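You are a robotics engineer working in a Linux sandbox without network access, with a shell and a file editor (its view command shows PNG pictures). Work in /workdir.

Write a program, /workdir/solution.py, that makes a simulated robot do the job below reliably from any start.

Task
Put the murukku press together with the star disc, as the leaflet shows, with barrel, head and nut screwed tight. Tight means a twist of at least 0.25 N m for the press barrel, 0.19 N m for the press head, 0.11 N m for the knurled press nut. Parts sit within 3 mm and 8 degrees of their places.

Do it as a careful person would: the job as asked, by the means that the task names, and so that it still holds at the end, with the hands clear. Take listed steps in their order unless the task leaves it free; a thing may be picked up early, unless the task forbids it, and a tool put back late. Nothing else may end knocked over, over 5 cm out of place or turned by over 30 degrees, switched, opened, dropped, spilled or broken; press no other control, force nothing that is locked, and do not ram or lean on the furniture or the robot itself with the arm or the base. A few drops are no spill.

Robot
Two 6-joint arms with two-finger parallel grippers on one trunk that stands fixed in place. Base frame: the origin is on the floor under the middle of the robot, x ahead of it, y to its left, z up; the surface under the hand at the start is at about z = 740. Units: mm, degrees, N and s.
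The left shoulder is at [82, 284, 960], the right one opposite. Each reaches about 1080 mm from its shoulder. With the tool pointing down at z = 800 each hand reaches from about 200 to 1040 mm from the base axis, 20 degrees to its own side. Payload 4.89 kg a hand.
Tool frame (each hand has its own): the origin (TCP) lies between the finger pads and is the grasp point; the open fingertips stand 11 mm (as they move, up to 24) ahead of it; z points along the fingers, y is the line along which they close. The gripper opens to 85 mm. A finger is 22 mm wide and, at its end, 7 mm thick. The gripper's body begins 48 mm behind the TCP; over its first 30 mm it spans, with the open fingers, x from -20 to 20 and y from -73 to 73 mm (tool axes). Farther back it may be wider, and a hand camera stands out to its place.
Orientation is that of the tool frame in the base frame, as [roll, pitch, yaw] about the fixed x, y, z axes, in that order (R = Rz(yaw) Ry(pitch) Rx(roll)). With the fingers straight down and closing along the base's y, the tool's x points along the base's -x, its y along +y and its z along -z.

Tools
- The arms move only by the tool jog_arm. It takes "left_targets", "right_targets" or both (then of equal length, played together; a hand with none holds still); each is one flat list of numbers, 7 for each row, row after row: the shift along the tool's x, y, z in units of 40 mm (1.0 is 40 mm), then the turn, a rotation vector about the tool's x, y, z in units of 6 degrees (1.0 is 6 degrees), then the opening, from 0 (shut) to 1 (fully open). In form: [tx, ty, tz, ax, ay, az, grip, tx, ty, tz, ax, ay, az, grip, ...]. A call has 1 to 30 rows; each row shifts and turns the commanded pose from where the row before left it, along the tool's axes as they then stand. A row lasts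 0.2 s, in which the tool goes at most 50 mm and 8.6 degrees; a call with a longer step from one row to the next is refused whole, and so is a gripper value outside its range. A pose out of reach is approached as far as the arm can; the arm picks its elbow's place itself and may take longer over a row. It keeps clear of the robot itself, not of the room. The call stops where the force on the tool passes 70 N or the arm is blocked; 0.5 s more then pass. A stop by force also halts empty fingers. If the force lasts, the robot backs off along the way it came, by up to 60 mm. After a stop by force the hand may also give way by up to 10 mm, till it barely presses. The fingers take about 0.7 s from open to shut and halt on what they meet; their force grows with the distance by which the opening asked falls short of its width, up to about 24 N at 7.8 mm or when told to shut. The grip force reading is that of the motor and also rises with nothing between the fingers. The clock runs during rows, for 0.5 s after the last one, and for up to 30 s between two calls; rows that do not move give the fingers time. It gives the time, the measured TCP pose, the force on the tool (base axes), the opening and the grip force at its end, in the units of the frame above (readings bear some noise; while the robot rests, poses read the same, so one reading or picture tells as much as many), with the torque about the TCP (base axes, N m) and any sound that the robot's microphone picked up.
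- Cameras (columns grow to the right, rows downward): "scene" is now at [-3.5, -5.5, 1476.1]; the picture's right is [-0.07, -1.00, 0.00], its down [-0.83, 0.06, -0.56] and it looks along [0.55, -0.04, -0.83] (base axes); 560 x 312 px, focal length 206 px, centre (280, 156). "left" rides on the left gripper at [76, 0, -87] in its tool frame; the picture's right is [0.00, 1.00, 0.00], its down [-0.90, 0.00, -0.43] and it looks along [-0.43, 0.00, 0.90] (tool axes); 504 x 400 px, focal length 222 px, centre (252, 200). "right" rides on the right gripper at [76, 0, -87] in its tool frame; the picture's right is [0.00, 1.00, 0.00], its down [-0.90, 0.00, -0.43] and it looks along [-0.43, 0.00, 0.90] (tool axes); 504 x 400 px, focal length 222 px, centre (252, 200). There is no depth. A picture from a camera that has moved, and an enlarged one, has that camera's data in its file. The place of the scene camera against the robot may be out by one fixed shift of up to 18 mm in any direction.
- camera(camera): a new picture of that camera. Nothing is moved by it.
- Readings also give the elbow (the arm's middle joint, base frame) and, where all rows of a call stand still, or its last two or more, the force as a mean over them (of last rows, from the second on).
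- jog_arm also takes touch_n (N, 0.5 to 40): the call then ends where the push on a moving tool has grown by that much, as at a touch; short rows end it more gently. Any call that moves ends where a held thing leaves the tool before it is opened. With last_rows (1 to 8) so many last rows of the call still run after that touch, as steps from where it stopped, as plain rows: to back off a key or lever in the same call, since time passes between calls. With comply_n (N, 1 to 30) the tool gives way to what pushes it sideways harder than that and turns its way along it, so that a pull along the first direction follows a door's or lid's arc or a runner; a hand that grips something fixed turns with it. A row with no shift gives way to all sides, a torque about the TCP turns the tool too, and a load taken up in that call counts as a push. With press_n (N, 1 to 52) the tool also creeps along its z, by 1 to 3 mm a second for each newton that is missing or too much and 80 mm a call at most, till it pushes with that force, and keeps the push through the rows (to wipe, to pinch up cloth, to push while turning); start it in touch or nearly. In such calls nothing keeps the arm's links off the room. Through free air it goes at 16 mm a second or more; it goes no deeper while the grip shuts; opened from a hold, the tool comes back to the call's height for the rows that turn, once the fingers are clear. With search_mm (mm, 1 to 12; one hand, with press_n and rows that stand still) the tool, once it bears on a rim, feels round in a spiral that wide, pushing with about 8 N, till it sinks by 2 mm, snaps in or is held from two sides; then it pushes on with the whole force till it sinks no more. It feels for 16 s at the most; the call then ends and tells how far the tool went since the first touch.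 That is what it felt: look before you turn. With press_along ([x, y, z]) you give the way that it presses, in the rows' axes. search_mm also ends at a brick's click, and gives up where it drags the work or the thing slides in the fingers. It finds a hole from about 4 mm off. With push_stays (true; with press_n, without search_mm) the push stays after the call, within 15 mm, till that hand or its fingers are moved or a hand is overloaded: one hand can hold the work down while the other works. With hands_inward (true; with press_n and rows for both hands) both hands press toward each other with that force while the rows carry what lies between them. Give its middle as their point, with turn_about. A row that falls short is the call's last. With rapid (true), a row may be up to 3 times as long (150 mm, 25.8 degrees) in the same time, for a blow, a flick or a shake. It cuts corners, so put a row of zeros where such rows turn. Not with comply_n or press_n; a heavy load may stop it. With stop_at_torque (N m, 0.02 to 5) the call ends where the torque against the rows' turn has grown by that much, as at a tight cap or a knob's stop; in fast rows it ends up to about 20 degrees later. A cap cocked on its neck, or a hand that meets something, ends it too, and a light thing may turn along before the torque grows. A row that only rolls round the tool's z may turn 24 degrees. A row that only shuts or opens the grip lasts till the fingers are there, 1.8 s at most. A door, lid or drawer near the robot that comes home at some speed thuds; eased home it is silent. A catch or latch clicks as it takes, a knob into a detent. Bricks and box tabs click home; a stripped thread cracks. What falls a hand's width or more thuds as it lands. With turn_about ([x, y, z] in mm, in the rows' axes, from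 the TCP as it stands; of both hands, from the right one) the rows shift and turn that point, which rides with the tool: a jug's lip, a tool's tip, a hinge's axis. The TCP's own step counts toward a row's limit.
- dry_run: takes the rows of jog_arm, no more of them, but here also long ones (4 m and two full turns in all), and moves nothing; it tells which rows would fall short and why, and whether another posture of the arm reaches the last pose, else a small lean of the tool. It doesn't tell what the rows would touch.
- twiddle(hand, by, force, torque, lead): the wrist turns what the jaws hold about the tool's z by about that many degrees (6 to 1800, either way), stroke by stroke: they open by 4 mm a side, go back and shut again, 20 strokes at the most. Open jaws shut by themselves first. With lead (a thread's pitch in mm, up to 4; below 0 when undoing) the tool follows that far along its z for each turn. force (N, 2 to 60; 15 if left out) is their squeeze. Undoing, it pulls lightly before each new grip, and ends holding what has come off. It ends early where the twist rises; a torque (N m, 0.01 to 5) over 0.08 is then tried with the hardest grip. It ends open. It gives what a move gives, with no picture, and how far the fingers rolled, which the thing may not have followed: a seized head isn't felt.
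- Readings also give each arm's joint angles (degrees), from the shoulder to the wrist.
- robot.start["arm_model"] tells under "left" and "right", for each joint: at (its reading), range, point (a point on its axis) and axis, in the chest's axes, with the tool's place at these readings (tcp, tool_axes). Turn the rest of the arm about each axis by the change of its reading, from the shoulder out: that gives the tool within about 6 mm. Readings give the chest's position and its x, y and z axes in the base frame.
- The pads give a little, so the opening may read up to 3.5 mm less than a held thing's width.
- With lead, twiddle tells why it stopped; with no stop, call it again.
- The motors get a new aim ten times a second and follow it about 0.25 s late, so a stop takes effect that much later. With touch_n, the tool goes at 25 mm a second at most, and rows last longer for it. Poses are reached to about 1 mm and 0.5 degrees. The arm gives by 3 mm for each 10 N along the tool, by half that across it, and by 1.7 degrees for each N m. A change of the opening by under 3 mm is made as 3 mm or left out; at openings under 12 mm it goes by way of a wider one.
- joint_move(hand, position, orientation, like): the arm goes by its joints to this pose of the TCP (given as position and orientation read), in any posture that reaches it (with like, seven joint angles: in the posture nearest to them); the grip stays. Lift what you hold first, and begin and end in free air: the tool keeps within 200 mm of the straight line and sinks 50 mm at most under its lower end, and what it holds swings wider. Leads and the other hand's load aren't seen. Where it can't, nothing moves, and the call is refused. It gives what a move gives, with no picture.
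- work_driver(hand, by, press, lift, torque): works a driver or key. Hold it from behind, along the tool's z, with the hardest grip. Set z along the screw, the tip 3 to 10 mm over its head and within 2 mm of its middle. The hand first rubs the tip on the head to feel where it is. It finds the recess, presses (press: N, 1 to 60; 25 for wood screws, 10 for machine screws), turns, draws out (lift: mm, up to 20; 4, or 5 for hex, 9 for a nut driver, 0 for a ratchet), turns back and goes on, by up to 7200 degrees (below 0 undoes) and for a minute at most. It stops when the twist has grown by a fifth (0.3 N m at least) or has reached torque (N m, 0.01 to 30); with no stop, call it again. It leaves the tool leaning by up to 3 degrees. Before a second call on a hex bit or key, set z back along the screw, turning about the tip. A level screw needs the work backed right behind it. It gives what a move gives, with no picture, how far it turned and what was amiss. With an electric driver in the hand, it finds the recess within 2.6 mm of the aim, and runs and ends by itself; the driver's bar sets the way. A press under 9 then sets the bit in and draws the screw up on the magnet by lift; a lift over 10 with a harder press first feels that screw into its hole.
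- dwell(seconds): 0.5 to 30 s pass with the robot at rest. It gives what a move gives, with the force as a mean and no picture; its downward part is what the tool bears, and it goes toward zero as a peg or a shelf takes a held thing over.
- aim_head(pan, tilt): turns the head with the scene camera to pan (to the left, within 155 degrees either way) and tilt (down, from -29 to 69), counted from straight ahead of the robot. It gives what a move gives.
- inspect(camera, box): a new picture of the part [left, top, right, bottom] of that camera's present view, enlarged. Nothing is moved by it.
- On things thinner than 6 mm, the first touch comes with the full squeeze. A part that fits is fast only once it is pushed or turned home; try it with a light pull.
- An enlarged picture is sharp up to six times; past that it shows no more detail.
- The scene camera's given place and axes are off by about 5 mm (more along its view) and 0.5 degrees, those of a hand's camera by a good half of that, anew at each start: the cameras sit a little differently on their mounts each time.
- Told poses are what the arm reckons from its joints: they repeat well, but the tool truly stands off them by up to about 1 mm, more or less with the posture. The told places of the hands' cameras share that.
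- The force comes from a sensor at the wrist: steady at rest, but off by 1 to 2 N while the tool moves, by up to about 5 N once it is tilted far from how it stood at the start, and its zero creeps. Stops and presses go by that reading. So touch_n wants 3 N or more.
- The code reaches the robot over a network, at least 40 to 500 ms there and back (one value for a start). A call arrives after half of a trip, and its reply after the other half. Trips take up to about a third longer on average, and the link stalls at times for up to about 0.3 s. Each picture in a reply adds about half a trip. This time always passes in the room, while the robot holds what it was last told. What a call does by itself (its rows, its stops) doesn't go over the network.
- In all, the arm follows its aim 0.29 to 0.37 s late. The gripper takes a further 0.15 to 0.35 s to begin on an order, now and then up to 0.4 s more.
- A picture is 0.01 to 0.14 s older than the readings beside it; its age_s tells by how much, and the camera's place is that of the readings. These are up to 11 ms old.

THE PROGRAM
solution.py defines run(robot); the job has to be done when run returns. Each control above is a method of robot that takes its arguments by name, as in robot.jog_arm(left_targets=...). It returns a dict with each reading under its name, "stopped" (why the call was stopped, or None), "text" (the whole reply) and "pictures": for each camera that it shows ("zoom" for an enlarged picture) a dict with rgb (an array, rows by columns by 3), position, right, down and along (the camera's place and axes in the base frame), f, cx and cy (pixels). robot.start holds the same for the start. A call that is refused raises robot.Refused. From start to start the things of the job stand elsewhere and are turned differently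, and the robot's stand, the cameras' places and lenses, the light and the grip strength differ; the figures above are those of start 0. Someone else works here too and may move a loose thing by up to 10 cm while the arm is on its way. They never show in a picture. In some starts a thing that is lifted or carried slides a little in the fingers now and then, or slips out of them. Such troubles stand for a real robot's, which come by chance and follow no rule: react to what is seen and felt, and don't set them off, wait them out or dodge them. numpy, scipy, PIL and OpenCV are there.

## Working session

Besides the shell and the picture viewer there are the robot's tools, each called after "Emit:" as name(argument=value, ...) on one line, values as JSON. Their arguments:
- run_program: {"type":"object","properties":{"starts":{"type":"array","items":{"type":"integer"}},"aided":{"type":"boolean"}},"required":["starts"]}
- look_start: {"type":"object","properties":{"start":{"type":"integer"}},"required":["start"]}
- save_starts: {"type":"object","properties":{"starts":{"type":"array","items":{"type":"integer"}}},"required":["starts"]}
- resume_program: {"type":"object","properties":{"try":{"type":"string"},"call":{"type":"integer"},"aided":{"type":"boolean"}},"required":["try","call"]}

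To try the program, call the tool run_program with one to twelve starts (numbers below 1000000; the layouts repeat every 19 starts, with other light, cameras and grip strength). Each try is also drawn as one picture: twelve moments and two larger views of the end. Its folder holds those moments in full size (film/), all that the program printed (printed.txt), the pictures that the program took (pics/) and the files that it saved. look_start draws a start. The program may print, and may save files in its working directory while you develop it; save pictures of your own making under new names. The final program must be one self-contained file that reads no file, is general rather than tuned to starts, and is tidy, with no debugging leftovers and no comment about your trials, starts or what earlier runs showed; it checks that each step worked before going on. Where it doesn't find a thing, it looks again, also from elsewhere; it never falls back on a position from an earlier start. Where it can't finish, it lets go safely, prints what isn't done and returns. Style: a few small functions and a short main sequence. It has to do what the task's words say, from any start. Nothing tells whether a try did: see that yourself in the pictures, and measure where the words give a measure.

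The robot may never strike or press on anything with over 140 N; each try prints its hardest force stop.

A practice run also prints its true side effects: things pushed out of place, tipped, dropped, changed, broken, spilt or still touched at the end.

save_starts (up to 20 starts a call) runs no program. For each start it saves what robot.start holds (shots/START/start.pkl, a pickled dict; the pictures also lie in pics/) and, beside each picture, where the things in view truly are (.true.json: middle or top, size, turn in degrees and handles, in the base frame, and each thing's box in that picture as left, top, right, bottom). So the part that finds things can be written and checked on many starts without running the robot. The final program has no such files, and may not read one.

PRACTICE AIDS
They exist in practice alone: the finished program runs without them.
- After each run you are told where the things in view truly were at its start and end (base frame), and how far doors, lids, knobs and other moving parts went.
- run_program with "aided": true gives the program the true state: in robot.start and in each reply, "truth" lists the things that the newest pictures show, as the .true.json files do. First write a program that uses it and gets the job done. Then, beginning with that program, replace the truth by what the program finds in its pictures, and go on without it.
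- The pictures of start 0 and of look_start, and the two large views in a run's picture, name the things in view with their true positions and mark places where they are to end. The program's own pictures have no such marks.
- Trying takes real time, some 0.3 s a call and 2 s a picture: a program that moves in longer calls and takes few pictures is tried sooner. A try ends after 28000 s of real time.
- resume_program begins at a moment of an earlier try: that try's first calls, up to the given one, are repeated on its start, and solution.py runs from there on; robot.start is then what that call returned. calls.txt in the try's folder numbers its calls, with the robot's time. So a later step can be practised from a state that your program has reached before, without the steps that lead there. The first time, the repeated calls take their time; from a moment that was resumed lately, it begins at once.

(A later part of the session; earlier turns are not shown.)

```bash
cd /workdir && cat dev/search.py dev/arm.py
```

```text
def rests(part, slant, fineness):
    """The ways a part may lie at this slant, with its middle over the origin and its lowest point at height 0."""
    sine = np.sin(np.radians(np.linalg.norm(slant) % 180))
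    first, last = (-16, 17) if part is LEAFLET else (0, 360 if sine else part.period)
    for yaw in np.arange(first, last + 0.1, 80 * fineness / part.size / (1 if part.period else sine or 1)):
        T = pose(R=turn(UP, yaw) @ turn(slant)) @ pose(-part.middle)
        yield pose(-UP * apply(T, part.points)[:, 2].min()) @ T


def some(items, count=50):
    return items[np.linspace(0, len(items) - 1, min(count, len(items))).astype(int)]


def sweep(part, T, pictures, shifts, step):
    """How well the pictures' edges and colours bear out the part at T, moved by each of these small shifts."""
    sums = np.zeros((3, 2, len(shifts)))
    for picture in pictures:
        points, _, normals, colours = picture.outline(part, T)
        inside, fills, around = picture.silhouette(part, T)
        blur = np.clip(0.55 * step * picture.scale(T[:3, 3]), 1, 4)
        tests = [(points, colours, normals ** 2), (inside, fills + 3, 1 + 0 * fills), (around, [6], [1])]
        for total, (points, layers, expected) in zip(sums, tests):
            uv = picture.project(apply(T, some(points))[:, None] + shifts)
            total[0] += (picture.sample(blur, some(np.c_[layers]), uv) / some(np.c_[expected])).real.mean(0)
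            total[1] += picture.sample(blur, -1, uv).real.mean(0)
    edges, inside, around = sums[:, 0] / np.maximum(sums[:, 1], [[0.8], [0.6], [0.1]])
    mirror = part.shiny and tilt(T) < 45  # a standing barrel takes on the table's colour
    return np.maximum(edges + 0.1, 0) * np.maximum(2 * edges - 0.25 if mirror else inside - around, 0)


def search(part, pictures, centre, half, step, floors, others=()):
    """The likeliest pose of a part that rests within half of centre, with its merit."""
    ticks, found = np.arange(-half, half + 0.1, step), []
    shifts = box(ticks, ticks, floors)
    for slant in part.slants + part.falls * part.upset:
        for rest in rests(part, slant, step):
            T = moved(rest, [*centre[:2], floors[0]])
            scores = sweep(part, T, pictures, shifts - UP * floors[0], step)
            found.append((scores.max(), moved(T, shifts[scores.argmax()] - UP * floors[0])))
    found = [T for score, T in sorted(found, key=lambda item: -item[0])[:25] if score > 0.08]
    fits = [fit(part, T, pictures, [4, 4, 4, 5, 5, 5], others, 3)[0]
            for T in apart(found, lambda T: apply(T, part.size * (X if part is CRANK else UP)), 8)[:3]]
    fits = [T for T in fits if floors[0] - 9 < apply(T, part.points)[:, 2].min() < floors[-1] + 9]
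    return max([(0, None)] + [(merit(part, T, pictures), T) for T in fits], key=lambda item: item[0])


def apart(items, place, gap):
    """The items without those that lie within gap of an earlier one."""
    kept = []
    for item in items:
        if all(np.linalg.norm(place(item) - place(other)) > gap for other in kept):
            kept.append(item)
    return kept


def merit(part, T, pictures):
    return sweep(part, T, pictures, np.zeros((1, 3)), 1)[0]


def level(part, T):
    """The same pose, but upright if it nearly is, and a round part turned about its axis so that its y is level."""
    slant = tilt(T) * (tilt(T) > 5)
    if slant and part.period:
        return T
    yaw = bearing(T[:3, 2]) if slant else bearing(T[:3, 0]) * bool(part.period)
    return pose(apply(T, part.middle), turn(UP, yaw) @ turn(Y, slant)) @ pose(-part.middle)


def finds(part, pictures, known, last):
    """The poses that a part may have behind the patches which no known thing explains, with their merits."""
    spots = [spot for picture in pictures for spot in picture.patches(part, known)]
    areas = [(spot, 0.7 * part.size + 8) for spot in apart(spots, lambda spot: spot, 0.3 * part.size + 5)]
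    for spot, half in areas + ([(last[:3, 3], 110)] if part is BARREL and last is not None else []):
        room = spot + part.size * box(*[np.linspace(-1, 1, 5)] * 2, [0])
        seeing = sorted(pictures, key=lambda picture: -picture.shows(room) - 0.2 * picture.scale(spot))
        seeing = [picture for picture in apart(seeing, lambda picture: picture.eye, 10)[:2] if picture.shows(room) > 0.4]
        step = np.clip(part.size / 10, 1.5, 4)
        floors = np.arange(TABLE - 1, (POST if part in (DISC, WASHER, *SPARES) else BOARD) + 5, 2 * step)
        score, T = search(part, seeing, spot, half, step, floors)
        if score > 0.1 and in_work_area(T[:3, 3]):
            yield score * (0.4 + 0.3 * sum(picture.shows(apply(T, part.points)) ** 2 for picture in seeing)), T


# ---------------------------------------------------------------- the arms

def hand_boxes(width):
    """The hand as boxes in the tool's axes (low and high corner, mirrored in y), from the fingertips back."""
    tip, half = fingertip(width), width / 2
    return np.array([[(-11, half, tip - 37), (11, half + 7, tip)], [(-11, half, tip - 37), (11, half + 13, tip - 6)],
                     [(-16, half, -60), (16, half + 31, tip - 36)], [(-20, 0, -100), (20, 70, -48)],
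                     [(20, 0, -116), (97, 21, -81)], [(-55, 0, -122), (37, 15, -82)], [(-38, 0, -290), (38, 38, -100)]])


def box_points(boxes, count=2):
    """A grid of points in each of these boxes and in their mirror images."""
    return np.array([box(*np.linspace(low, high, count).T) * [1, side, 1] for low, high in boxes for side in (1, -1)])


def between(a, b, roll, share):
    """The pose at this share of the way from a to b, the wrist rolling by roll degrees in all."""
    swing = rotvec(a[:3, :3].T @ b[:3, :3] @ turn(UP, -roll))
    return pose(a[:3, 3] + share * (b - a)[:3, 3], a[:3, :3] @ turn(swing * share) @ turn(UP, roll * share))


def route(a, b, roll, stations, step):
    """Poses from a to b, one for each row, through stations (share of the way, height)."""
    span = np.linalg.norm((b - a)[:2, 3])
    angle = abs(roll) + np.linalg.norm(rotvec(a[:3, :3].T @ b[:3, :3] @ turn(UP, -roll)))
    poses = []
    for first, last in zip(stations, stations[1:]):
        share, rise = np.abs(np.subtract(last, first))
        rows = int(np.ceil(max(np.hypot(share * span, rise) / step, share * angle / 8.3)))
        for share, height in np.linspace(first, last, rows + 1)[1:]:
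            poses.append(between(a, b, roll, share))
            poses[-1][2, 3] = height
    return poses


def stations(a, b, lifts):
    """Up from a, across, and down to b, by these two lifts; the height changes near the higher end."""
    first, last = lifts + [a[2, 3], b[2, 3]]
    near, far = np.minimum(np.array([130, 260]) / (np.linalg.norm((b - a)[:2, 3]) + 1), 1)
    bends = (near, far) if first > last else (1 - far, 1 - near)
    return [(0, a[2, 3]), (0, first), (bends[0], first), (bends[1], last), (1, last), (1, b[2, 3])]


def gaps(points, boxes, T):
    """How far each point, and lastly the boards, lie from a hand made of these boxes."""
    local = apply(np.linalg.inv(T), points)
    local[:, 1] = np.abs(local[:, 1])
    beyond = np.maximum(boxes[:, :1] - local, local - boxes[:, 1:])
    distances = np.linalg.norm(np.maximum(beyond, 0), axis=2) + np.minimum(beyond.max(2), 0)
    return np.r_[distances.min(0), apply(T, box_points(boxes[2:]))[..., 2].min() - BOARD]


def back(T, distance):
    """A hand's pose drawn back along its fingers."""
    return T @ pose(-distance * UP)


class Arm:
    """One arm with its gripper and camera, and the part that it carries."""

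    def __init__(self, robot, readings, side):
        self.robot, self.readings, self.side, self.sign = robot, readings, side, 1 if side == "left" else -1
        self.model = {key: np.array(value, float) for key, value in robot.start["arm_model"][side].items()}
        self.sense = np.sign(self.model["axis"][6] @ self.model["tool_axes"][2])
        self.width, self.error, self.tint = 85.0, np.zeros(6), np.ones(3, np.float32)
        self.part = self.in_hand = self.taken_at = None

    def call(self, name, **arguments):
        try:
            reply = getattr(self.robot, name)(**arguments)
        except self.robot.Refused as refusal:
            raise Trouble(f"{name} was refused: {refusal}") from refusal
        self.readings.update(reply)
        return reply

    def rest(self):
        """Wait a moment for fresh readings."""
        self.call("dwell", seconds=0.7)
        return self

    def read(self, name):
        return np.array(self.readings[f"{self.side}_{name}"], float)

    @property
    def pose(self):
        return pose(self.read("position"), Rotation.from_euler("xyz", self.read("orientation"), True).as_matrix())

    def links(self, angles):
        """The joints' places and axes, and the tool's pose, at these joint angles."""
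        T, points, axes = pose(self.readings["chest position"]), [], []
        for point, axis, change in zip(self.model["point"], self.model["axis"], angles - self.model["at"]):
            points.append(apply(T, point))
            axes.append(T[:3, :3] @ axis)
            T = T @ pose(point, turn(axis, change)) @ pose(-point)
        return np.array(points), np.array(axes), T @ pose(self.model["tcp"], self.model["tool_axes"].T)

    def solve(self, goal):
        """Joint angles for a pose, or None where it is out of reach or folds the arm onto the robot."""
        angles = np.array([0, 15, 0, 90, 105, 90, 0.0])
        for _ in range(25):
            points, axes, T = self.links(angles)
            error = np.r_[(goal - T)[:3, 3] / 300, (goal - T)[:3, 2]]
            if np.abs(error).max() < 1e-3:
                angles[6] = self.sense * bearing(goal[:3, 0] @ T[:3, :2])
                low, high = self.model["range"].T
                free = 20 < angles[3] < 157.5 and points[5, 0] > 110
                return angles if free and np.all((1.02 * angles >= low) & (1.02 * angles <= high)) else None
            J = np.c_[np.cross(axes, T[:3, 3] - points) / 300, np.cross(axes, T[:3, 2])][:6].T
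            step = np.degrees(np.linalg.solve(J.T @ J + 1e-3 * np.eye(6), J.T @ error))
            angles[:6] += step * min(1, 20 / np.abs(step).max())
        return None

    def wrist_gap(self, points, T):
        """How far the forearm and the wrist's housings stay from these points and from the boards, with the hand at T."""
        angles = self.solve(T)
        if angles is None:
            return np.inf
        elbow, first, second = self.links(angles)[0][3:6]
        third = back(T, 242)[:3, 3]
        ends = (elbow + first) / 2, 1.2 * first - 0.2 * second, 1.3 * second - 0.3 * third
        axes = np.linspace(ends, (first, second, third), 7).reshape(-1, 3)
        return min(np.linalg.norm(points[:, None] - axes, axis=2).min(), axes[:, 2].min() - BOARD - 20) - 55

    def boxes(self):
        """The hand as boxes, with one more round the part that it carries."""
        boxes = hand_boxes(self.read("opening"))
        if not self.part:
            return boxes
        points = apply(self.in_hand, self.part.points)
        points[:, 1] = np.abs(points[:, 1])
        return np.r_[boxes, [[points.min(0) * [1, 0, 1], points.max(0)]]]

    def roll_to(self, angle):
        """The roll about the tool's z that brings the last joint to this angle."""
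        return self.sense * (angle - self.read("joint angles")[6])

    def targets(self, poses):
        """The rows that lead through these poses, split into calls."""
        steps = [np.linalg.inv(a) @ b for a, b in zip([self.pose, *poses], poses)]
        rows = np.round([[*step[:3, 3] / 40, *rotvec(step[:3, :3]) / 6, self.width / 85] for step in steps], 6)
        return [{f"{self.side}_targets": rows[first:first + 30].ravel().tolist()} for first in range(0, len(rows), 30)]

    def reaches(self, goal):
        angles = self.solve(goal)
        if angles is None:
            return False
        poses = [between(self.pose, goal, self.roll_to(angles[6]), share) for share in np.linspace(0.2, 1, 5)]
        return "no clear posture" not in self.call("dry_run", **self.targets(poses)[0])["text"]

    def follow(self, poses, **options):
        """Go through these poses, one in each row; returns why the arm stopped early, if it did."""
        for targets in self.targets(poses):
            stopped = self.call("jog_arm", **targets, **options)["stopped"]
            if self.part and (self.read("opening") < 8 or "left the tool" in (stopped or "")):
                raise Trouble(f"the {self.part.name} slipped out of the fingers")
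            if stopped and not options:
                raise Trouble(f"the {self.side} arm was stopped: {stopped}")
            if stopped:
                return stopped
        return None

    def go(self, goal, step=40, **options):
        """Go straight to a pose nearby."""
        start = self.pose
        return self.follow(route(start, goal, 0, [(0, start[2, 3]), (1, goal[2, 3])], step), **options)

    def swing(self, point, axis, degrees, rate, **options):
        """Turn the hand about a line, by rate degrees in a row."""
        start, angles = self.pose, np.linspace(0, degrees, int(np.ceil(abs(degrees) / rate)) + 1)[1:]
        return self.follow([pose(point, turn(axis, angle)) @ pose(-point) @ start for angle in angles], **options)

    def roll(self, degrees, rate, **options):
        return self.swing(self.pose[:3, 3], self.pose[:3, 2], degrees, rate, **options)

    def open(self, width, **options):
        self.part = None
        if self.width != min(width, 85):
            self.width = min(width, 85)
            self.follow([self.pose], **options)

    def grip(self, width, **options):
        self.open(0, **options)
        if not -5 < self.read("opening") - width < 2.5:
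            raise Trouble(f"the {self.side} hand closed to {self.read('opening'):.0f} mm instead of {width:.0f} mm")

    def twist(self, point):
        """The torque on the hand about the upright line through a point, in N m."""
        return (self.read("ft_torque") + np.cross(self.read("position") - point, self.read("contact_force")) / 1000)[2]

    def shoot(self, window):
        return self.call("inspect", camera=self.side, box=[int(edge) for edge in window])["pictures"]["zoom"]

    def picture(self, shot, hand=None, hidden=()):
        hand = self.pose if hand is None else hand
        fingers = box_points(hand_boxes(self.read("opening"))[:4])
        return Picture(shot, hand, self.error, self.tint, [*apply(hand, fingers), *hidden])

    def close_up(self, point, radius, hidden=()):
        """An enlarged picture of what lies within radius of a point."""
        view = turn(Y, 25.5) @ (apply(np.linalg.inv(self.pose), point) - CAMERA - self.error[:3])
        middle = np.clip(FRAME / 2 + FOCAL * np.array([view[1], -view[0]]) / view[2], 30, FRAME - 30)
        half = FRAME / FRAME[1] * max(FOCAL * radius / view[2], 34)
        return self.picture(self.shoot([*np.maximum(middle - half, 0), *np.minimum(middle + half, FRAME)]), None, hidden)
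```

```bash
cd /workdir && cat dev/bench.py dev/hands.py
```

```text
# ---------------------------------------------------------------- the table

LOOSE = [RING, DISC, HEAD, *SPARES, BARREL, PISTON, CRANK, NUT, GRIP, WASHER]
# The wall at the table's right end, and a ledge on it, as points from the press's site.
WALL = np.r_[box(range(-400, 400, 50), [-640], range(0, 600, 50)), box(range(-340, -60, 30), [-595], (370, 400))]
LIFTS = (0, 15, 30, 50, 75, 110, 160, 220)
WHOLE, TILES = [0, 0, 504, 400], ([0, 0, 302, 240], [202, 0, 504, 240])


def awkwardness(arm, T):
    """Hands work best from above or from their own side, with the jaws level and the camera towards the robot."""
    x, y, z = T[:3, :3].T
    return 5 * x[0] + 40 * abs(y[2]) + 30 * (1 + z[2]) + (10 * arm.sign * z[1] - 5 * z[0]) * np.hypot(*z[:2])


class Bench:
    """Both arms, and where the things on the table are known to be."""

    def __init__(self, robot):
        readings = dict(robot.start)
        self.arms = [Arm(robot, readings, side) for side in ("left", "right")]
        self.places, self.fitted, self.site, self.worker, self.wall = {}, [], None, None, WALL[:0]

    def other(self, arm):
        return self.arms[arm is self.arms[0]]

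    def middle(self, part):
        return apply(self.places[part], part.middle)

    def neighbours(self, part, point):
        return [(thing, T) for thing, T in self.places.items()
                if thing is not part and np.linalg.norm(self.middle(thing) - point) < 140]

    def obstacles(self, arm, skip=()):
        other = self.other(arm)
        hand = apply(other.pose, box_points(other.boxes(), 4).reshape(-1, 3))
        return np.vstack([hand, self.wall] + [apply(T, thing.cloud) for thing, T in self.places.items() if thing not in skip])

    def choose(self, arm, options, width, also=lambda T: [T], skip=()):
        """Of options (cost, hand pose, ...), the handiest one that is clear of everything and within reach."""
        points, boxes, rated = self.obstacles(arm, skip), hand_boxes(width), []
        for option in options:
            room = np.min([gaps(points, boxes, T) for T in also(option[1])], axis=0)
            if room.min() > 1:
                tightness = max(12 - room[:-1].min(), 0) + max(12 - room[-1], 0)
                rated.append((option[0] + awkwardness(arm, option[1]) + 3 * tightness, option))
        for _, option in sorted(rated, key=lambda item: item[0]):
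            if all(arm.wrist_gap(points, T) > 12 and arm.reaches(T) for T in also(option[1])):
                return option[1:]
        raise Trouble(f"the {arm.side} hand has no room")

    def travel(self, arm, goal):
        """Move a hand to a pose by the lowest route that is clear of everything known."""
        start, angles, points, boxes = arm.pose, arm.solve(goal), self.obstacles(arm), arm.boxes()
        if angles is None:
            raise Trouble(f"a pose is out of the {arm.side} arm's reach")
        room = np.minimum(gaps(points, boxes, start), gaps(points, boxes, goal)) - 3
        wrist_room = min(arm.wrist_gap(points, start) - 3, arm.wrist_gap(points, goal) - 3, 8)
        for margin, lifts in product((20, 4), sorted(box(LIFTS, LIFTS, [0])[:, :2], key=sum)):
            poses = route(start, goal, arm.roll_to(angles[6]), stations(start, goal, lifts), 30 if arm.part else 45)
            if (all(np.all(gaps(points, boxes, T) >= np.minimum(room, margin)) for T in poses)
                    and all(arm.wrist_gap(points, T) >= wrist_room for T in poses[::2])):
                break
        else:
            raise Trouble(f"the {arm.side} hand has no clear way")
        arm.follow(poses)
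        if np.abs(arm.pose - goal).max() > 3:
            arm.go(goal)
        if np.abs(arm.pose - goal).max() > 5:
            raise Trouble(f"the {arm.side} arm fell short")

    def park(self, arm):
        """Take a hand off the press and out of the way."""
        if not (arm.width or arm.part):
            release(arm, 30)
        if arm.sign * (arm.pose[1, 3] - self.site[1]) < 290 or arm.pose[2, 2] > -0.9:
            spots = [(z / 20, pose([x, self.site[1] + 310 * arm.sign, z], tool(180))) for x in (480, 540) for z in (835, 890)]
            self.travel(arm, *self.choose(arm, spots, 85))

    def withdraw(self):
        if self.site is not None:
            for arm in sorted(self.arms, key=lambda arm: arm.sign * (arm.pose[1, 3] - self.site[1]), reverse=True):
                self.park(arm)

    def roles(self, part):
        """The arm on a part's side and the other one, which gets out of its way."""
        if part not in self.places:
            self.survey()
        if part not in self.places:
            raise Trouble(f"the {part.name} is nowhere to be seen")
        arm = self.arms[bool(self.middle(part)[1] < self.site[1] - 60)]
        self.park(self.other(arm))
        return arm, self.other(arm)

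    def survey(self):
        """Look over the table from above with both hands."""
        views = []
        self.withdraw()
        for arm, y in zip(self.arms, (190, -230)):
            shots = []
            arm.open(85)
            for x, aside, lean in (670, 25, -12), (580, -25, -5), (480, 25, 5), (400, -25, 10):
                self.travel(arm, pose([x, y + aside, 1020], tool(180, lean)))
                shots += [(arm.shoot(tile), arm.pose) for tile in TILES]
            arm.tint = table_tint([shot for shot, _ in shots])
            views.append([arm.picture(shot, hand) for shot, hand in shots])
        if LEAFLET not in self.places:
            self.find_leaflet(self.arms[0])
        self.update(self.loose(), views, 0)

    def find_leaflet(self, arm):
        self.travel(arm, pose([500, 170, 1000], tool(180, -35)))
        score, T = search(LEAFLET, [arm.picture(arm.shoot(WHOLE))], (880, 150), 200, 5, [TABLE])
        if score > 0.1:
            self.places[LEAFLET] = T

    def loose(self):
        return [thing for thing in LOOSE if thing not in self.fitted]

    def update(self, missing, views, least):
        """Find these things anew in the pictures (a list for each hand)."""
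        known = [(thing, T) for thing, T in self.places.items() if thing not in missing]
        for thing in missing:
            found = [item for pictures in views for item in finds(thing, pictures, known, self.places.get(thing))
                     if item[0] > least]
            if found:
                self.places[thing] = max(found, key=lambda item: item[0])[1]
                known.append((thing, self.places[thing]))

    def still_there(self, thing, pictures):
        if thing not in self.places:
            return False
        T = self.places[thing]
        seeing = [picture for picture in pictures if picture.shows(apply(T, thing.points)) > 0.8]
        if seeing:
            T, _ = fit(thing, T, seeing, [4, 4, 4, 4, 4, 4], reach=3)
            if merit(thing, T, seeing) < 0.2:
                return False
        self.places[thing] = T
        return True

    def viewpoints(self, arm, point, top, overhead=25):
        """Take a hand to two poses side by side from which its camera looks down on a point."""
        def pair(T):
            return [T @ pose(30 * side * Y) for side in (-1, 1)]

        options = []
        for azimuth, lean, rise in box((180, 135, 225, 90, 270), (0, 15, 30), (0, 40)):
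            R = tool(azimuth, lean)
            spot = point - overhead * R[:, 0]
            options.append((lean / 3 + rise / 4, pose(spot + R[:, 2] * (max(830, top + 25) + rise - spot[2]) / R[2, 2], R)))
        for T in sorted(pair(*self.choose(arm, options, arm.width, pair)), key=lambda T: np.linalg.norm(T - arm.pose)):
            self.travel(arm, T)
            yield

    def look(self, arm, part):
        """Find a loose part's pose from close by, following it if it was moved; returns the pictures."""
        arm.open(85)
        for _ in range(3):
            middle, wide, close = self.middle(part), [], []
            for _ in self.viewpoints(arm, middle, apply(self.places[part], part.points)[:, 2].max()):
                wide.append(arm.picture(arm.shoot(WHOLE)))
                close.append(arm.close_up(middle, part.size + 22))
            self.update([thing for thing in self.loose() if not self.still_there(thing, wide)], [wide], 0.2)
            if np.linalg.norm(self.middle(part) - middle) < 14:
                step, floors = np.clip(part.size / 18, 1, 3), np.linspace(TABLE, POST, 5)
                score, T = search(part, close, self.middle(part), 9, step, floors, self.neighbours(part, middle))
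                if score > 0.14:
                    self.places[part] = level(part, T)
                    return close
        del self.places[part]
        raise Trouble(f"the {part.name} is not where it was seen")

    def press(self):
        """The round parts that are fitted so far, as one part."""
        pieces = [piece.raised(self.places[part][2, 3] - TABLE)
                  for part in (RING, BARREL, HEAD) if part in self.fitted for piece in part.pieces]
        return Part("press", pieces, 0, shiny=BARREL in self.fitted)

    def sight_press(self, arm, height):
        """Correct the place of the press from a picture of it at this height, taken from where the hand is."""
        carried = [apply(arm.pose @ arm.in_hand, piece.points) for piece in arm.part.pieces] if arm.part else []
        picture = arm.close_up(self.site + height * UP, 50, carried)
        above = [(part, self.places[part]) for part in (CRANK, WASHER, NUT) if part in self.fitted]
        T, support = fit(self.press(), pose(self.site), [picture], [3, 3, 0.3, 0.1, 0.1, 0.1], above)
        if support < 0.15:
            raise Trouble("the press is not where it was")
        self.shift_press(apply(T, height * UP) - self.site)

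    def find_press(self):
        """Look for the press from high above, as it may have been moved."""
        arm, press = self.worker, self.press()
        self.park(self.other(arm))
        arm.open(85)
        pictures = [arm.close_up(self.site, 170) for _ in self.viewpoints(arm, self.site, TABLE + 210)]
        score, T = search(press, pictures, self.site, 110, 2.5, [TABLE])
        if score < 0.1:
            raise Trouble("the press is nowhere to be seen")
        self.shift_press(apply(T, press.middle) - self.site)

    def shift_press(self, shift):
        self.site = self.site + shift * [1, 1, 0]
        self.places.update({part: moved(self.places[part], shift * [1, 1, 0]) for part in self.fitted})


# ---------------------------------------------------------------- handling

# A grip on a part: the height on its axis, how far the fingertips pass that, the width, the hand's leans and
# azimuths in the part's frame, and how far the grip lies beside the axis.
Hold = namedtuple("Hold", "height depth width leans azimuths aside", defaults=((0,), range(0, 360, 15), 0))

ANY_LEAN, STEEP = (0, 15, -15, 25, -25, 35, -35), (-40, 50, -32, 58, -70, 85, -85, -100, 115, -118, 135, -135)
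TOP_HOLDS = {RING: Hold(12, 6, 57, ANY_LEAN), DISC: Hold(1, 7, 47, (0, 8, -8)), BARREL: Hold(78, 12, 48),
             PISTON: Hold(27, 5, 16, (0, 12, -12, 20, -20)), HEAD: Hold(62, 6, 22, ANY_LEAN),
             CRANK: Hold(7, 4.5, 21.6, ANY_LEAN, (180, 0)), WASHER: Hold(1, 6.5, 18, (0,), (180, 0)),  # across its rail
             NUT: Hold(9, 4.5, 22, ANY_LEAN), GRIP: Hold(20, 6, 17.5, ANY_LEAN)}
SIDE_HOLDS = {BARREL: Hold(66, 12, 48, (-60, -70, -50, 60, 70)), HEAD: Hold(8, 8, 57, (-65, -75, -58, 75, 85)),
              PISTON: Hold(11, 4, 41, STEEP)}
LOW_HOLDS = {DISC: Hold(14, 9, 47, (60, 56)), WASHER: Hold(14, 9, 18, (60, 56)), NUT: Hold(6, 2, 22, STEEP),
             CRANK: Hold(6, 3, 70.4, STEEP, (90, 270), 24.4), GRIP: Hold(12, 0, 17.5, STEEP)}

# Heights of each part's foot over the table: where it enters, below which it is in, down to which the hand feels
# for its place, where it is let go and where it ends.
Fit = namedtuple("Fit", "entry inside deepest stop seat")
FITS = {DISC: Fit(24, 27, 18, 24, 4), BARREL: Fit(18, 14, 8.5, 12, 6), PISTON: Fit(96, 92, 72, 72, 6),
        HEAD: Fit(96, 92, 84, 90, 84), CRANK: Fit(174, 170, 144, 150, 150), WASHER: Fit(174, 171.5, 161, 167, 162),
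        NUT: Fit(174, 172.4, 165, 171, 164), GRIP: Fit(188, 184, 156, 162, 162)}
PIN = np.array([51.7, 0, 0])


def hold_point(hold):
    return hold.aside * X + hold.height * UP


def hold_pose(hold, azimuth, lean=0):
    return back(pose(hold_point(hold), tool(azimuth, lean)), fingertip(hold.width) - hold.depth)


def hold_for(part, T, towards):
    """From above; from the side where a part is to be turned; with the pads' corners where a small one has fallen."""
    fallen = T[2, 3] < BOARD + 4 if part in (DISC, WASHER) else tilt(T) > 45
    return {**TOP_HOLDS, **SIDE_HOLDS, **LOW_HOLDS}[part] if fallen or np.any(towards) else TOP_HOLDS[part]


def grasps(part, T, hold, towards):
    """The ways to take a part as it lies: cost, hand pose and the part's pose."""
    ends = [T, T @ pose(2 * part.middle, turn(Y, 180))] if part in (BARREL, GRIP) and hold != TOP_HOLDS[part] else [T]
    tips, floor = box_points(hand_boxes(hold.width)[:2]), apply(T, part.points)[:, 2].min()
    floor -= 8 if part in (DISC, WASHER) else 5 * (part not in (RING, BARREL, HEAD))
    for end, (rank, lean), azimuth in product(ends, enumerate(hold.leans), hold.azimuths):
        hand = end @ hold_pose(hold, azimuth, lean)
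        if end[:3, 2] @ towards >= 0 and apply(hand, tips)[..., 2].min() > floor:
            yield 5 * rank + 15 * (part is CRANK and azimuth == 0), hand, end


def way_in(hand):
    return [hand, moved(hand, 30 * UP), back(hand, 40), moved(back(hand, 40), 35 * UP)]


def close_in(arm, goal, width):
    """Bring the open fingers to a part from just behind it, feeling the way, and grip it."""
    if not arm.go(back(goal, 9), 3, touch_n=4) and not arm.go(goal, 1.5, touch_n=4):
        return arm.grip(width)
    if (goal - arm.pose)[:3, 3] @ goal[:3, 2] > 7:
        raise Trouble(f"the {arm.side} hand met something on its way in")
    return arm.grip(width, press_n=3)


def pinch(arm, goal, width):
    """Lower the open fingers until their corners touch the surface beside a low part, and grip it."""
    arm.go(moved(goal, 8 * UP), 5)
    arm.go(moved(goal, -6 * UP), 1, touch_n=3)
    arm.grip(width)


def pick(bench, arm, part, towards=np.zeros(3)):
    """Take a loose part and lift it clear; tells whether it stood upright.

    Given a direction, it is taken from the side by the end that points that way."""
    pictures = bench.look(arm, part)
    hold = hold_for(part, bench.places[part], towards)
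    take, spare = (pinch, 10) if hold in LOW_HOLDS.values() else (close_in, 24 if part is RING else 16)
    opening = min(hold.width + spare, 85)
    hand, T = bench.choose(arm, grasps(part, bench.places[part], hold, towards), opening, way_in, [part])
    arm.open(opening)
    bench.travel(arm, back(hand, 35))
    middle = apply(T, part.middle)
    pictures.append(arm.close_up(middle, part.size + 12))
    others = bench.neighbours(part, middle)
    seen, _ = fit(part, T, pictures, [2] * 6, others, 1.2)
    if fit(part, seen, pictures[-1:], [1] * 6, others, 1.2)[1] < 0.18:
        raise Trouble(f"the {part.name} has been moved")
    take(arm, moved(hand, apply(seen - T, hold_point(hold))), hold.width)
    arm.part, arm.in_hand, arm.taken_at = part, np.linalg.inv(arm.pose) @ seen, arm.pose
    arm.in_hand[1, 3] -= apply(arm.in_hand, hold_point(hold))[1]
    del bench.places[part]
    arm.go(moved(arm.pose, 30 * UP), 10)
    return tilt(T) < 45


def sight_part(arm):
    """Correct the pose of the carried part in the hand from a picture."""
    part, hand = arm.part, arm.pose
    picture = arm.close_up(apply(hand @ arm.in_hand, part.middle), part.size + 12)
    T, support = fit(part, hand @ arm.in_hand, [picture], [2, 1, 1, 1, 3, 1], reach=2, axes=hand[:3, :3])
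    if support < 0.15:
        raise Trouble(f"the {part.name} has shifted in the fingers")
    arm.in_hand = np.linalg.inv(hand) @ T


def release(arm, spare=12):
    """Open the fingers and draw them back."""
    arm.open(max(arm.width, arm.read("opening") + spare * (arm.width == 0)))
    arm.go(back(arm.pose, 40), 10)


def set_down(bench, arm, hand):
    """Lower the carried part by touch onto what lies under this pose of the hand, and let go."""
    part = arm.part
    bench.travel(arm, moved(hand, 30 * UP))
    if not arm.go(moved(hand, 10 * UP), 3, touch_n=4):
        arm.go(moved(hand, -8 * UP), 1, touch_n=3)
    bench.places[part] = arm.pose @ arm.in_hand
    release(arm)


def put(bench, arm, spots, slants):
    """Put the carried part on the freest of these spots on the table, at the least of these slants that leaves room."""
    points, part, options = bench.obstacles(arm), arm.part, []
    for spot, slant, sign, yaw in product(spots, slants, (1, -1), range(0, 360, 30)):
        room = np.linalg.norm((points - spot)[:, :2], axis=1).min()
        T = pose(R=turn(UP, yaw) @ turn(arm.in_hand[1, :3], sign * slant)) @ pose(-part.middle)
        if room > 55 or len(spots) == 1:
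            options.append((max(80 - room, 0) + slant * (2 if slant < 45 else 4),
                            moved(T, spot - UP * apply(T, part.points)[:, 2].min()) @ np.linalg.inv(arm.in_hand)))
    set_down(bench, arm, *bench.choose(arm, options, arm.read("opening") + 12, way_in))
    if tilt(bench.places[part]) < 45 and not part.period:
        bench.places[part] = pose(bench.places[part][:3, 3] * [1, 1, 0] + TABLE * UP)


def put_aside(bench, arm, slants=(0, 10, 15, 25, 32, 55, 75, 90)):
    """Put the carried part beside the press; unless told otherwise, as nearly upright as the hand can."""
    bench.park(bench.other(arm))
    radius, angles = (135, range(60, 151, 30)) if HEAD in bench.fitted else (100, range(0, 181, 30))
    put(bench, arm, [bench.site + turn(UP, -angle) @ X * radius for angle in angles], slants)


def turn_over(bench, arm):
    """Stand the carried barrel aside, lay it down, take it by its other end and stand it up again."""
    put_aside(bench, arm)
    pick(bench, arm, BARREL, UP)
    put_aside(bench, arm, [90])
    pick(bench, arm, BARREL, -bench.places[BARREL][:3, 2])
    put_aside(bench, arm)


def seat(bench, part):
    """The point on the table under a part's place in the press."""
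    return apply(bench.places[CRANK], PIN) * [1, 1, 0] + TABLE * UP if part is GRIP else bench.site


def seated(bench, part):
    return pose(bench.site + FITS[part].seat * UP)


def placing(bench, arm, part):
    """How to turn the carried part, upright, so that the hand has room over its place."""
    def swept(hand):
        return [hand, moved(hand, (FITS[part].entry - FITS[part].stop + 30) * UP)]

    options = []
    for yaw in range(0, 360, 15):
        T = pose(seat(bench, part) + FITS[part].stop * UP, turn(UP, yaw))
        options.append((-30 * arm.sign * T[1, 0] * (part is CRANK), T @ np.linalg.inv(arm.in_hand), T[:3, :3]))
    return bench.choose(arm, options, arm.read("opening") + 12, swept, bench.fitted)[1]


def insert(bench, arm, part):
    """Lower the carried part into its place by sight and touch, trying a little to the side where it catches.

    Returns the height that its foot came to, and how it is turned."""
    entry, inside, deepest, *_ = FITS[part]
    R = placing(bench, arm, part)

    def aim(height, offset=(0, 0)):
        return pose(seat(bench, part) + [*offset, height], R) @ np.linalg.inv(arm.in_hand)

    def sight():
        sight_part(arm)
        bench.sight_press(arm, entry - 15)
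        if part is GRIP:
            sight_crank(bench, arm)

    def lower(offset):
        arm.go(aim(entry + 6, offset))
        arm.go(aim(entry + 3, offset))
        arm.go(aim(deepest, offset), 1, touch_n=3)
        return (arm.pose @ arm.in_hand)[2, 3] - TABLE

    bench.travel(arm, aim(entry + 30))
    sight()
    if part in (WASHER, NUT):  # a touch on the stud's top tells how deep they sit in the fingers
        error = lower(4.5 * arm.pose[:2, 1]) - entry
        arm.in_hand = moved(arm.in_hand, -np.clip(error, -4, 4) * arm.pose[2, :3])
    for offset in [(0, 0), (0, 0), *(turn(UP, 137.5 * k)[:2, 0] * (0.7 + 0.12 * k) for k in range(10))]:
        arm.go(aim(entry + 9), 10)
        sight()
        height = lower(offset)
        if height < inside:
            return height, R
    raise Trouble(f"the {part.name} does not go into its place")


def push_crank(bench, arm):
    """Push down a crank that has caught on the spindle, with a fingertip on either side of the stud."""
    hand = seated(bench, CRANK) @ hold_pose(Hold(12, 0, 12), bearing(arm.pose[:3, 0]))
    arm.open(12)
    bench.travel(arm, back(hand, 20))
    arm.go(back(hand, -4), 1, touch_n=6)
    arm.go(back(hand, 40), 10)


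def sight_crank(bench, arm):
    """Find in a picture how the clamped crank is turned about the spindle."""
    carried = [apply(arm.pose @ arm.in_hand, arm.part.points)] if arm.part else []
    picture = arm.close_up(bench.middle(CRANK), 50 if arm.part else 80, carried)
    others = [(part, bench.places[part]) for part in (HEAD, NUT)]
    yaws = bearing(bench.places[CRANK][:3, 0]) + (np.arange(-10, 11, 5) if arm.part else np.arange(0, 360, 5))
    T, support = max((fit(CRANK, pose(bench.site + FITS[CRANK].seat * UP, turn(UP, yaw)), [picture],
                          [1, 1, 0.3, 0.2, 0.2, 3], others) for yaw in yaws), key=lambda item: item[1])
    if support < 0.2:
        raise Trouble("the crank is not where it was")
    bench.places[CRANK] = T


def sits(bench, arm, part):
    """Whether two pictures show a part where it should sit."""
    T, top = bench.places[part], max(apply(bench.places[thing], thing.points)[:, 2].max() for thing in bench.fitted)
    arm.open(85)
    pictures = []
    for _ in bench.viewpoints(arm, apply(T, part.middle), top, 76 if part is PISTON else 25):
        bench.sight_press(arm, min(T[2, 3] - TABLE + part.middle[2], 110))
        pictures.append(arm.close_up(bench.middle(part), part.size + 12))
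    T = bench.places[part]
    seen, support = fit(part, T, pictures, [1, 1, 3, 5, 5, 5], bench.neighbours(part, T[:3, 3]))
    bench.places[part] = seen if part is CRANK else T
    play = [3.5, 3.5, 8 if part is WASHER else 3.5]  # the nut takes a washer down the stud
    return support > 0.12 and np.linalg.norm(apply(seen - T, part.middle) / play) < 1 and tilt(seen) < 10
```

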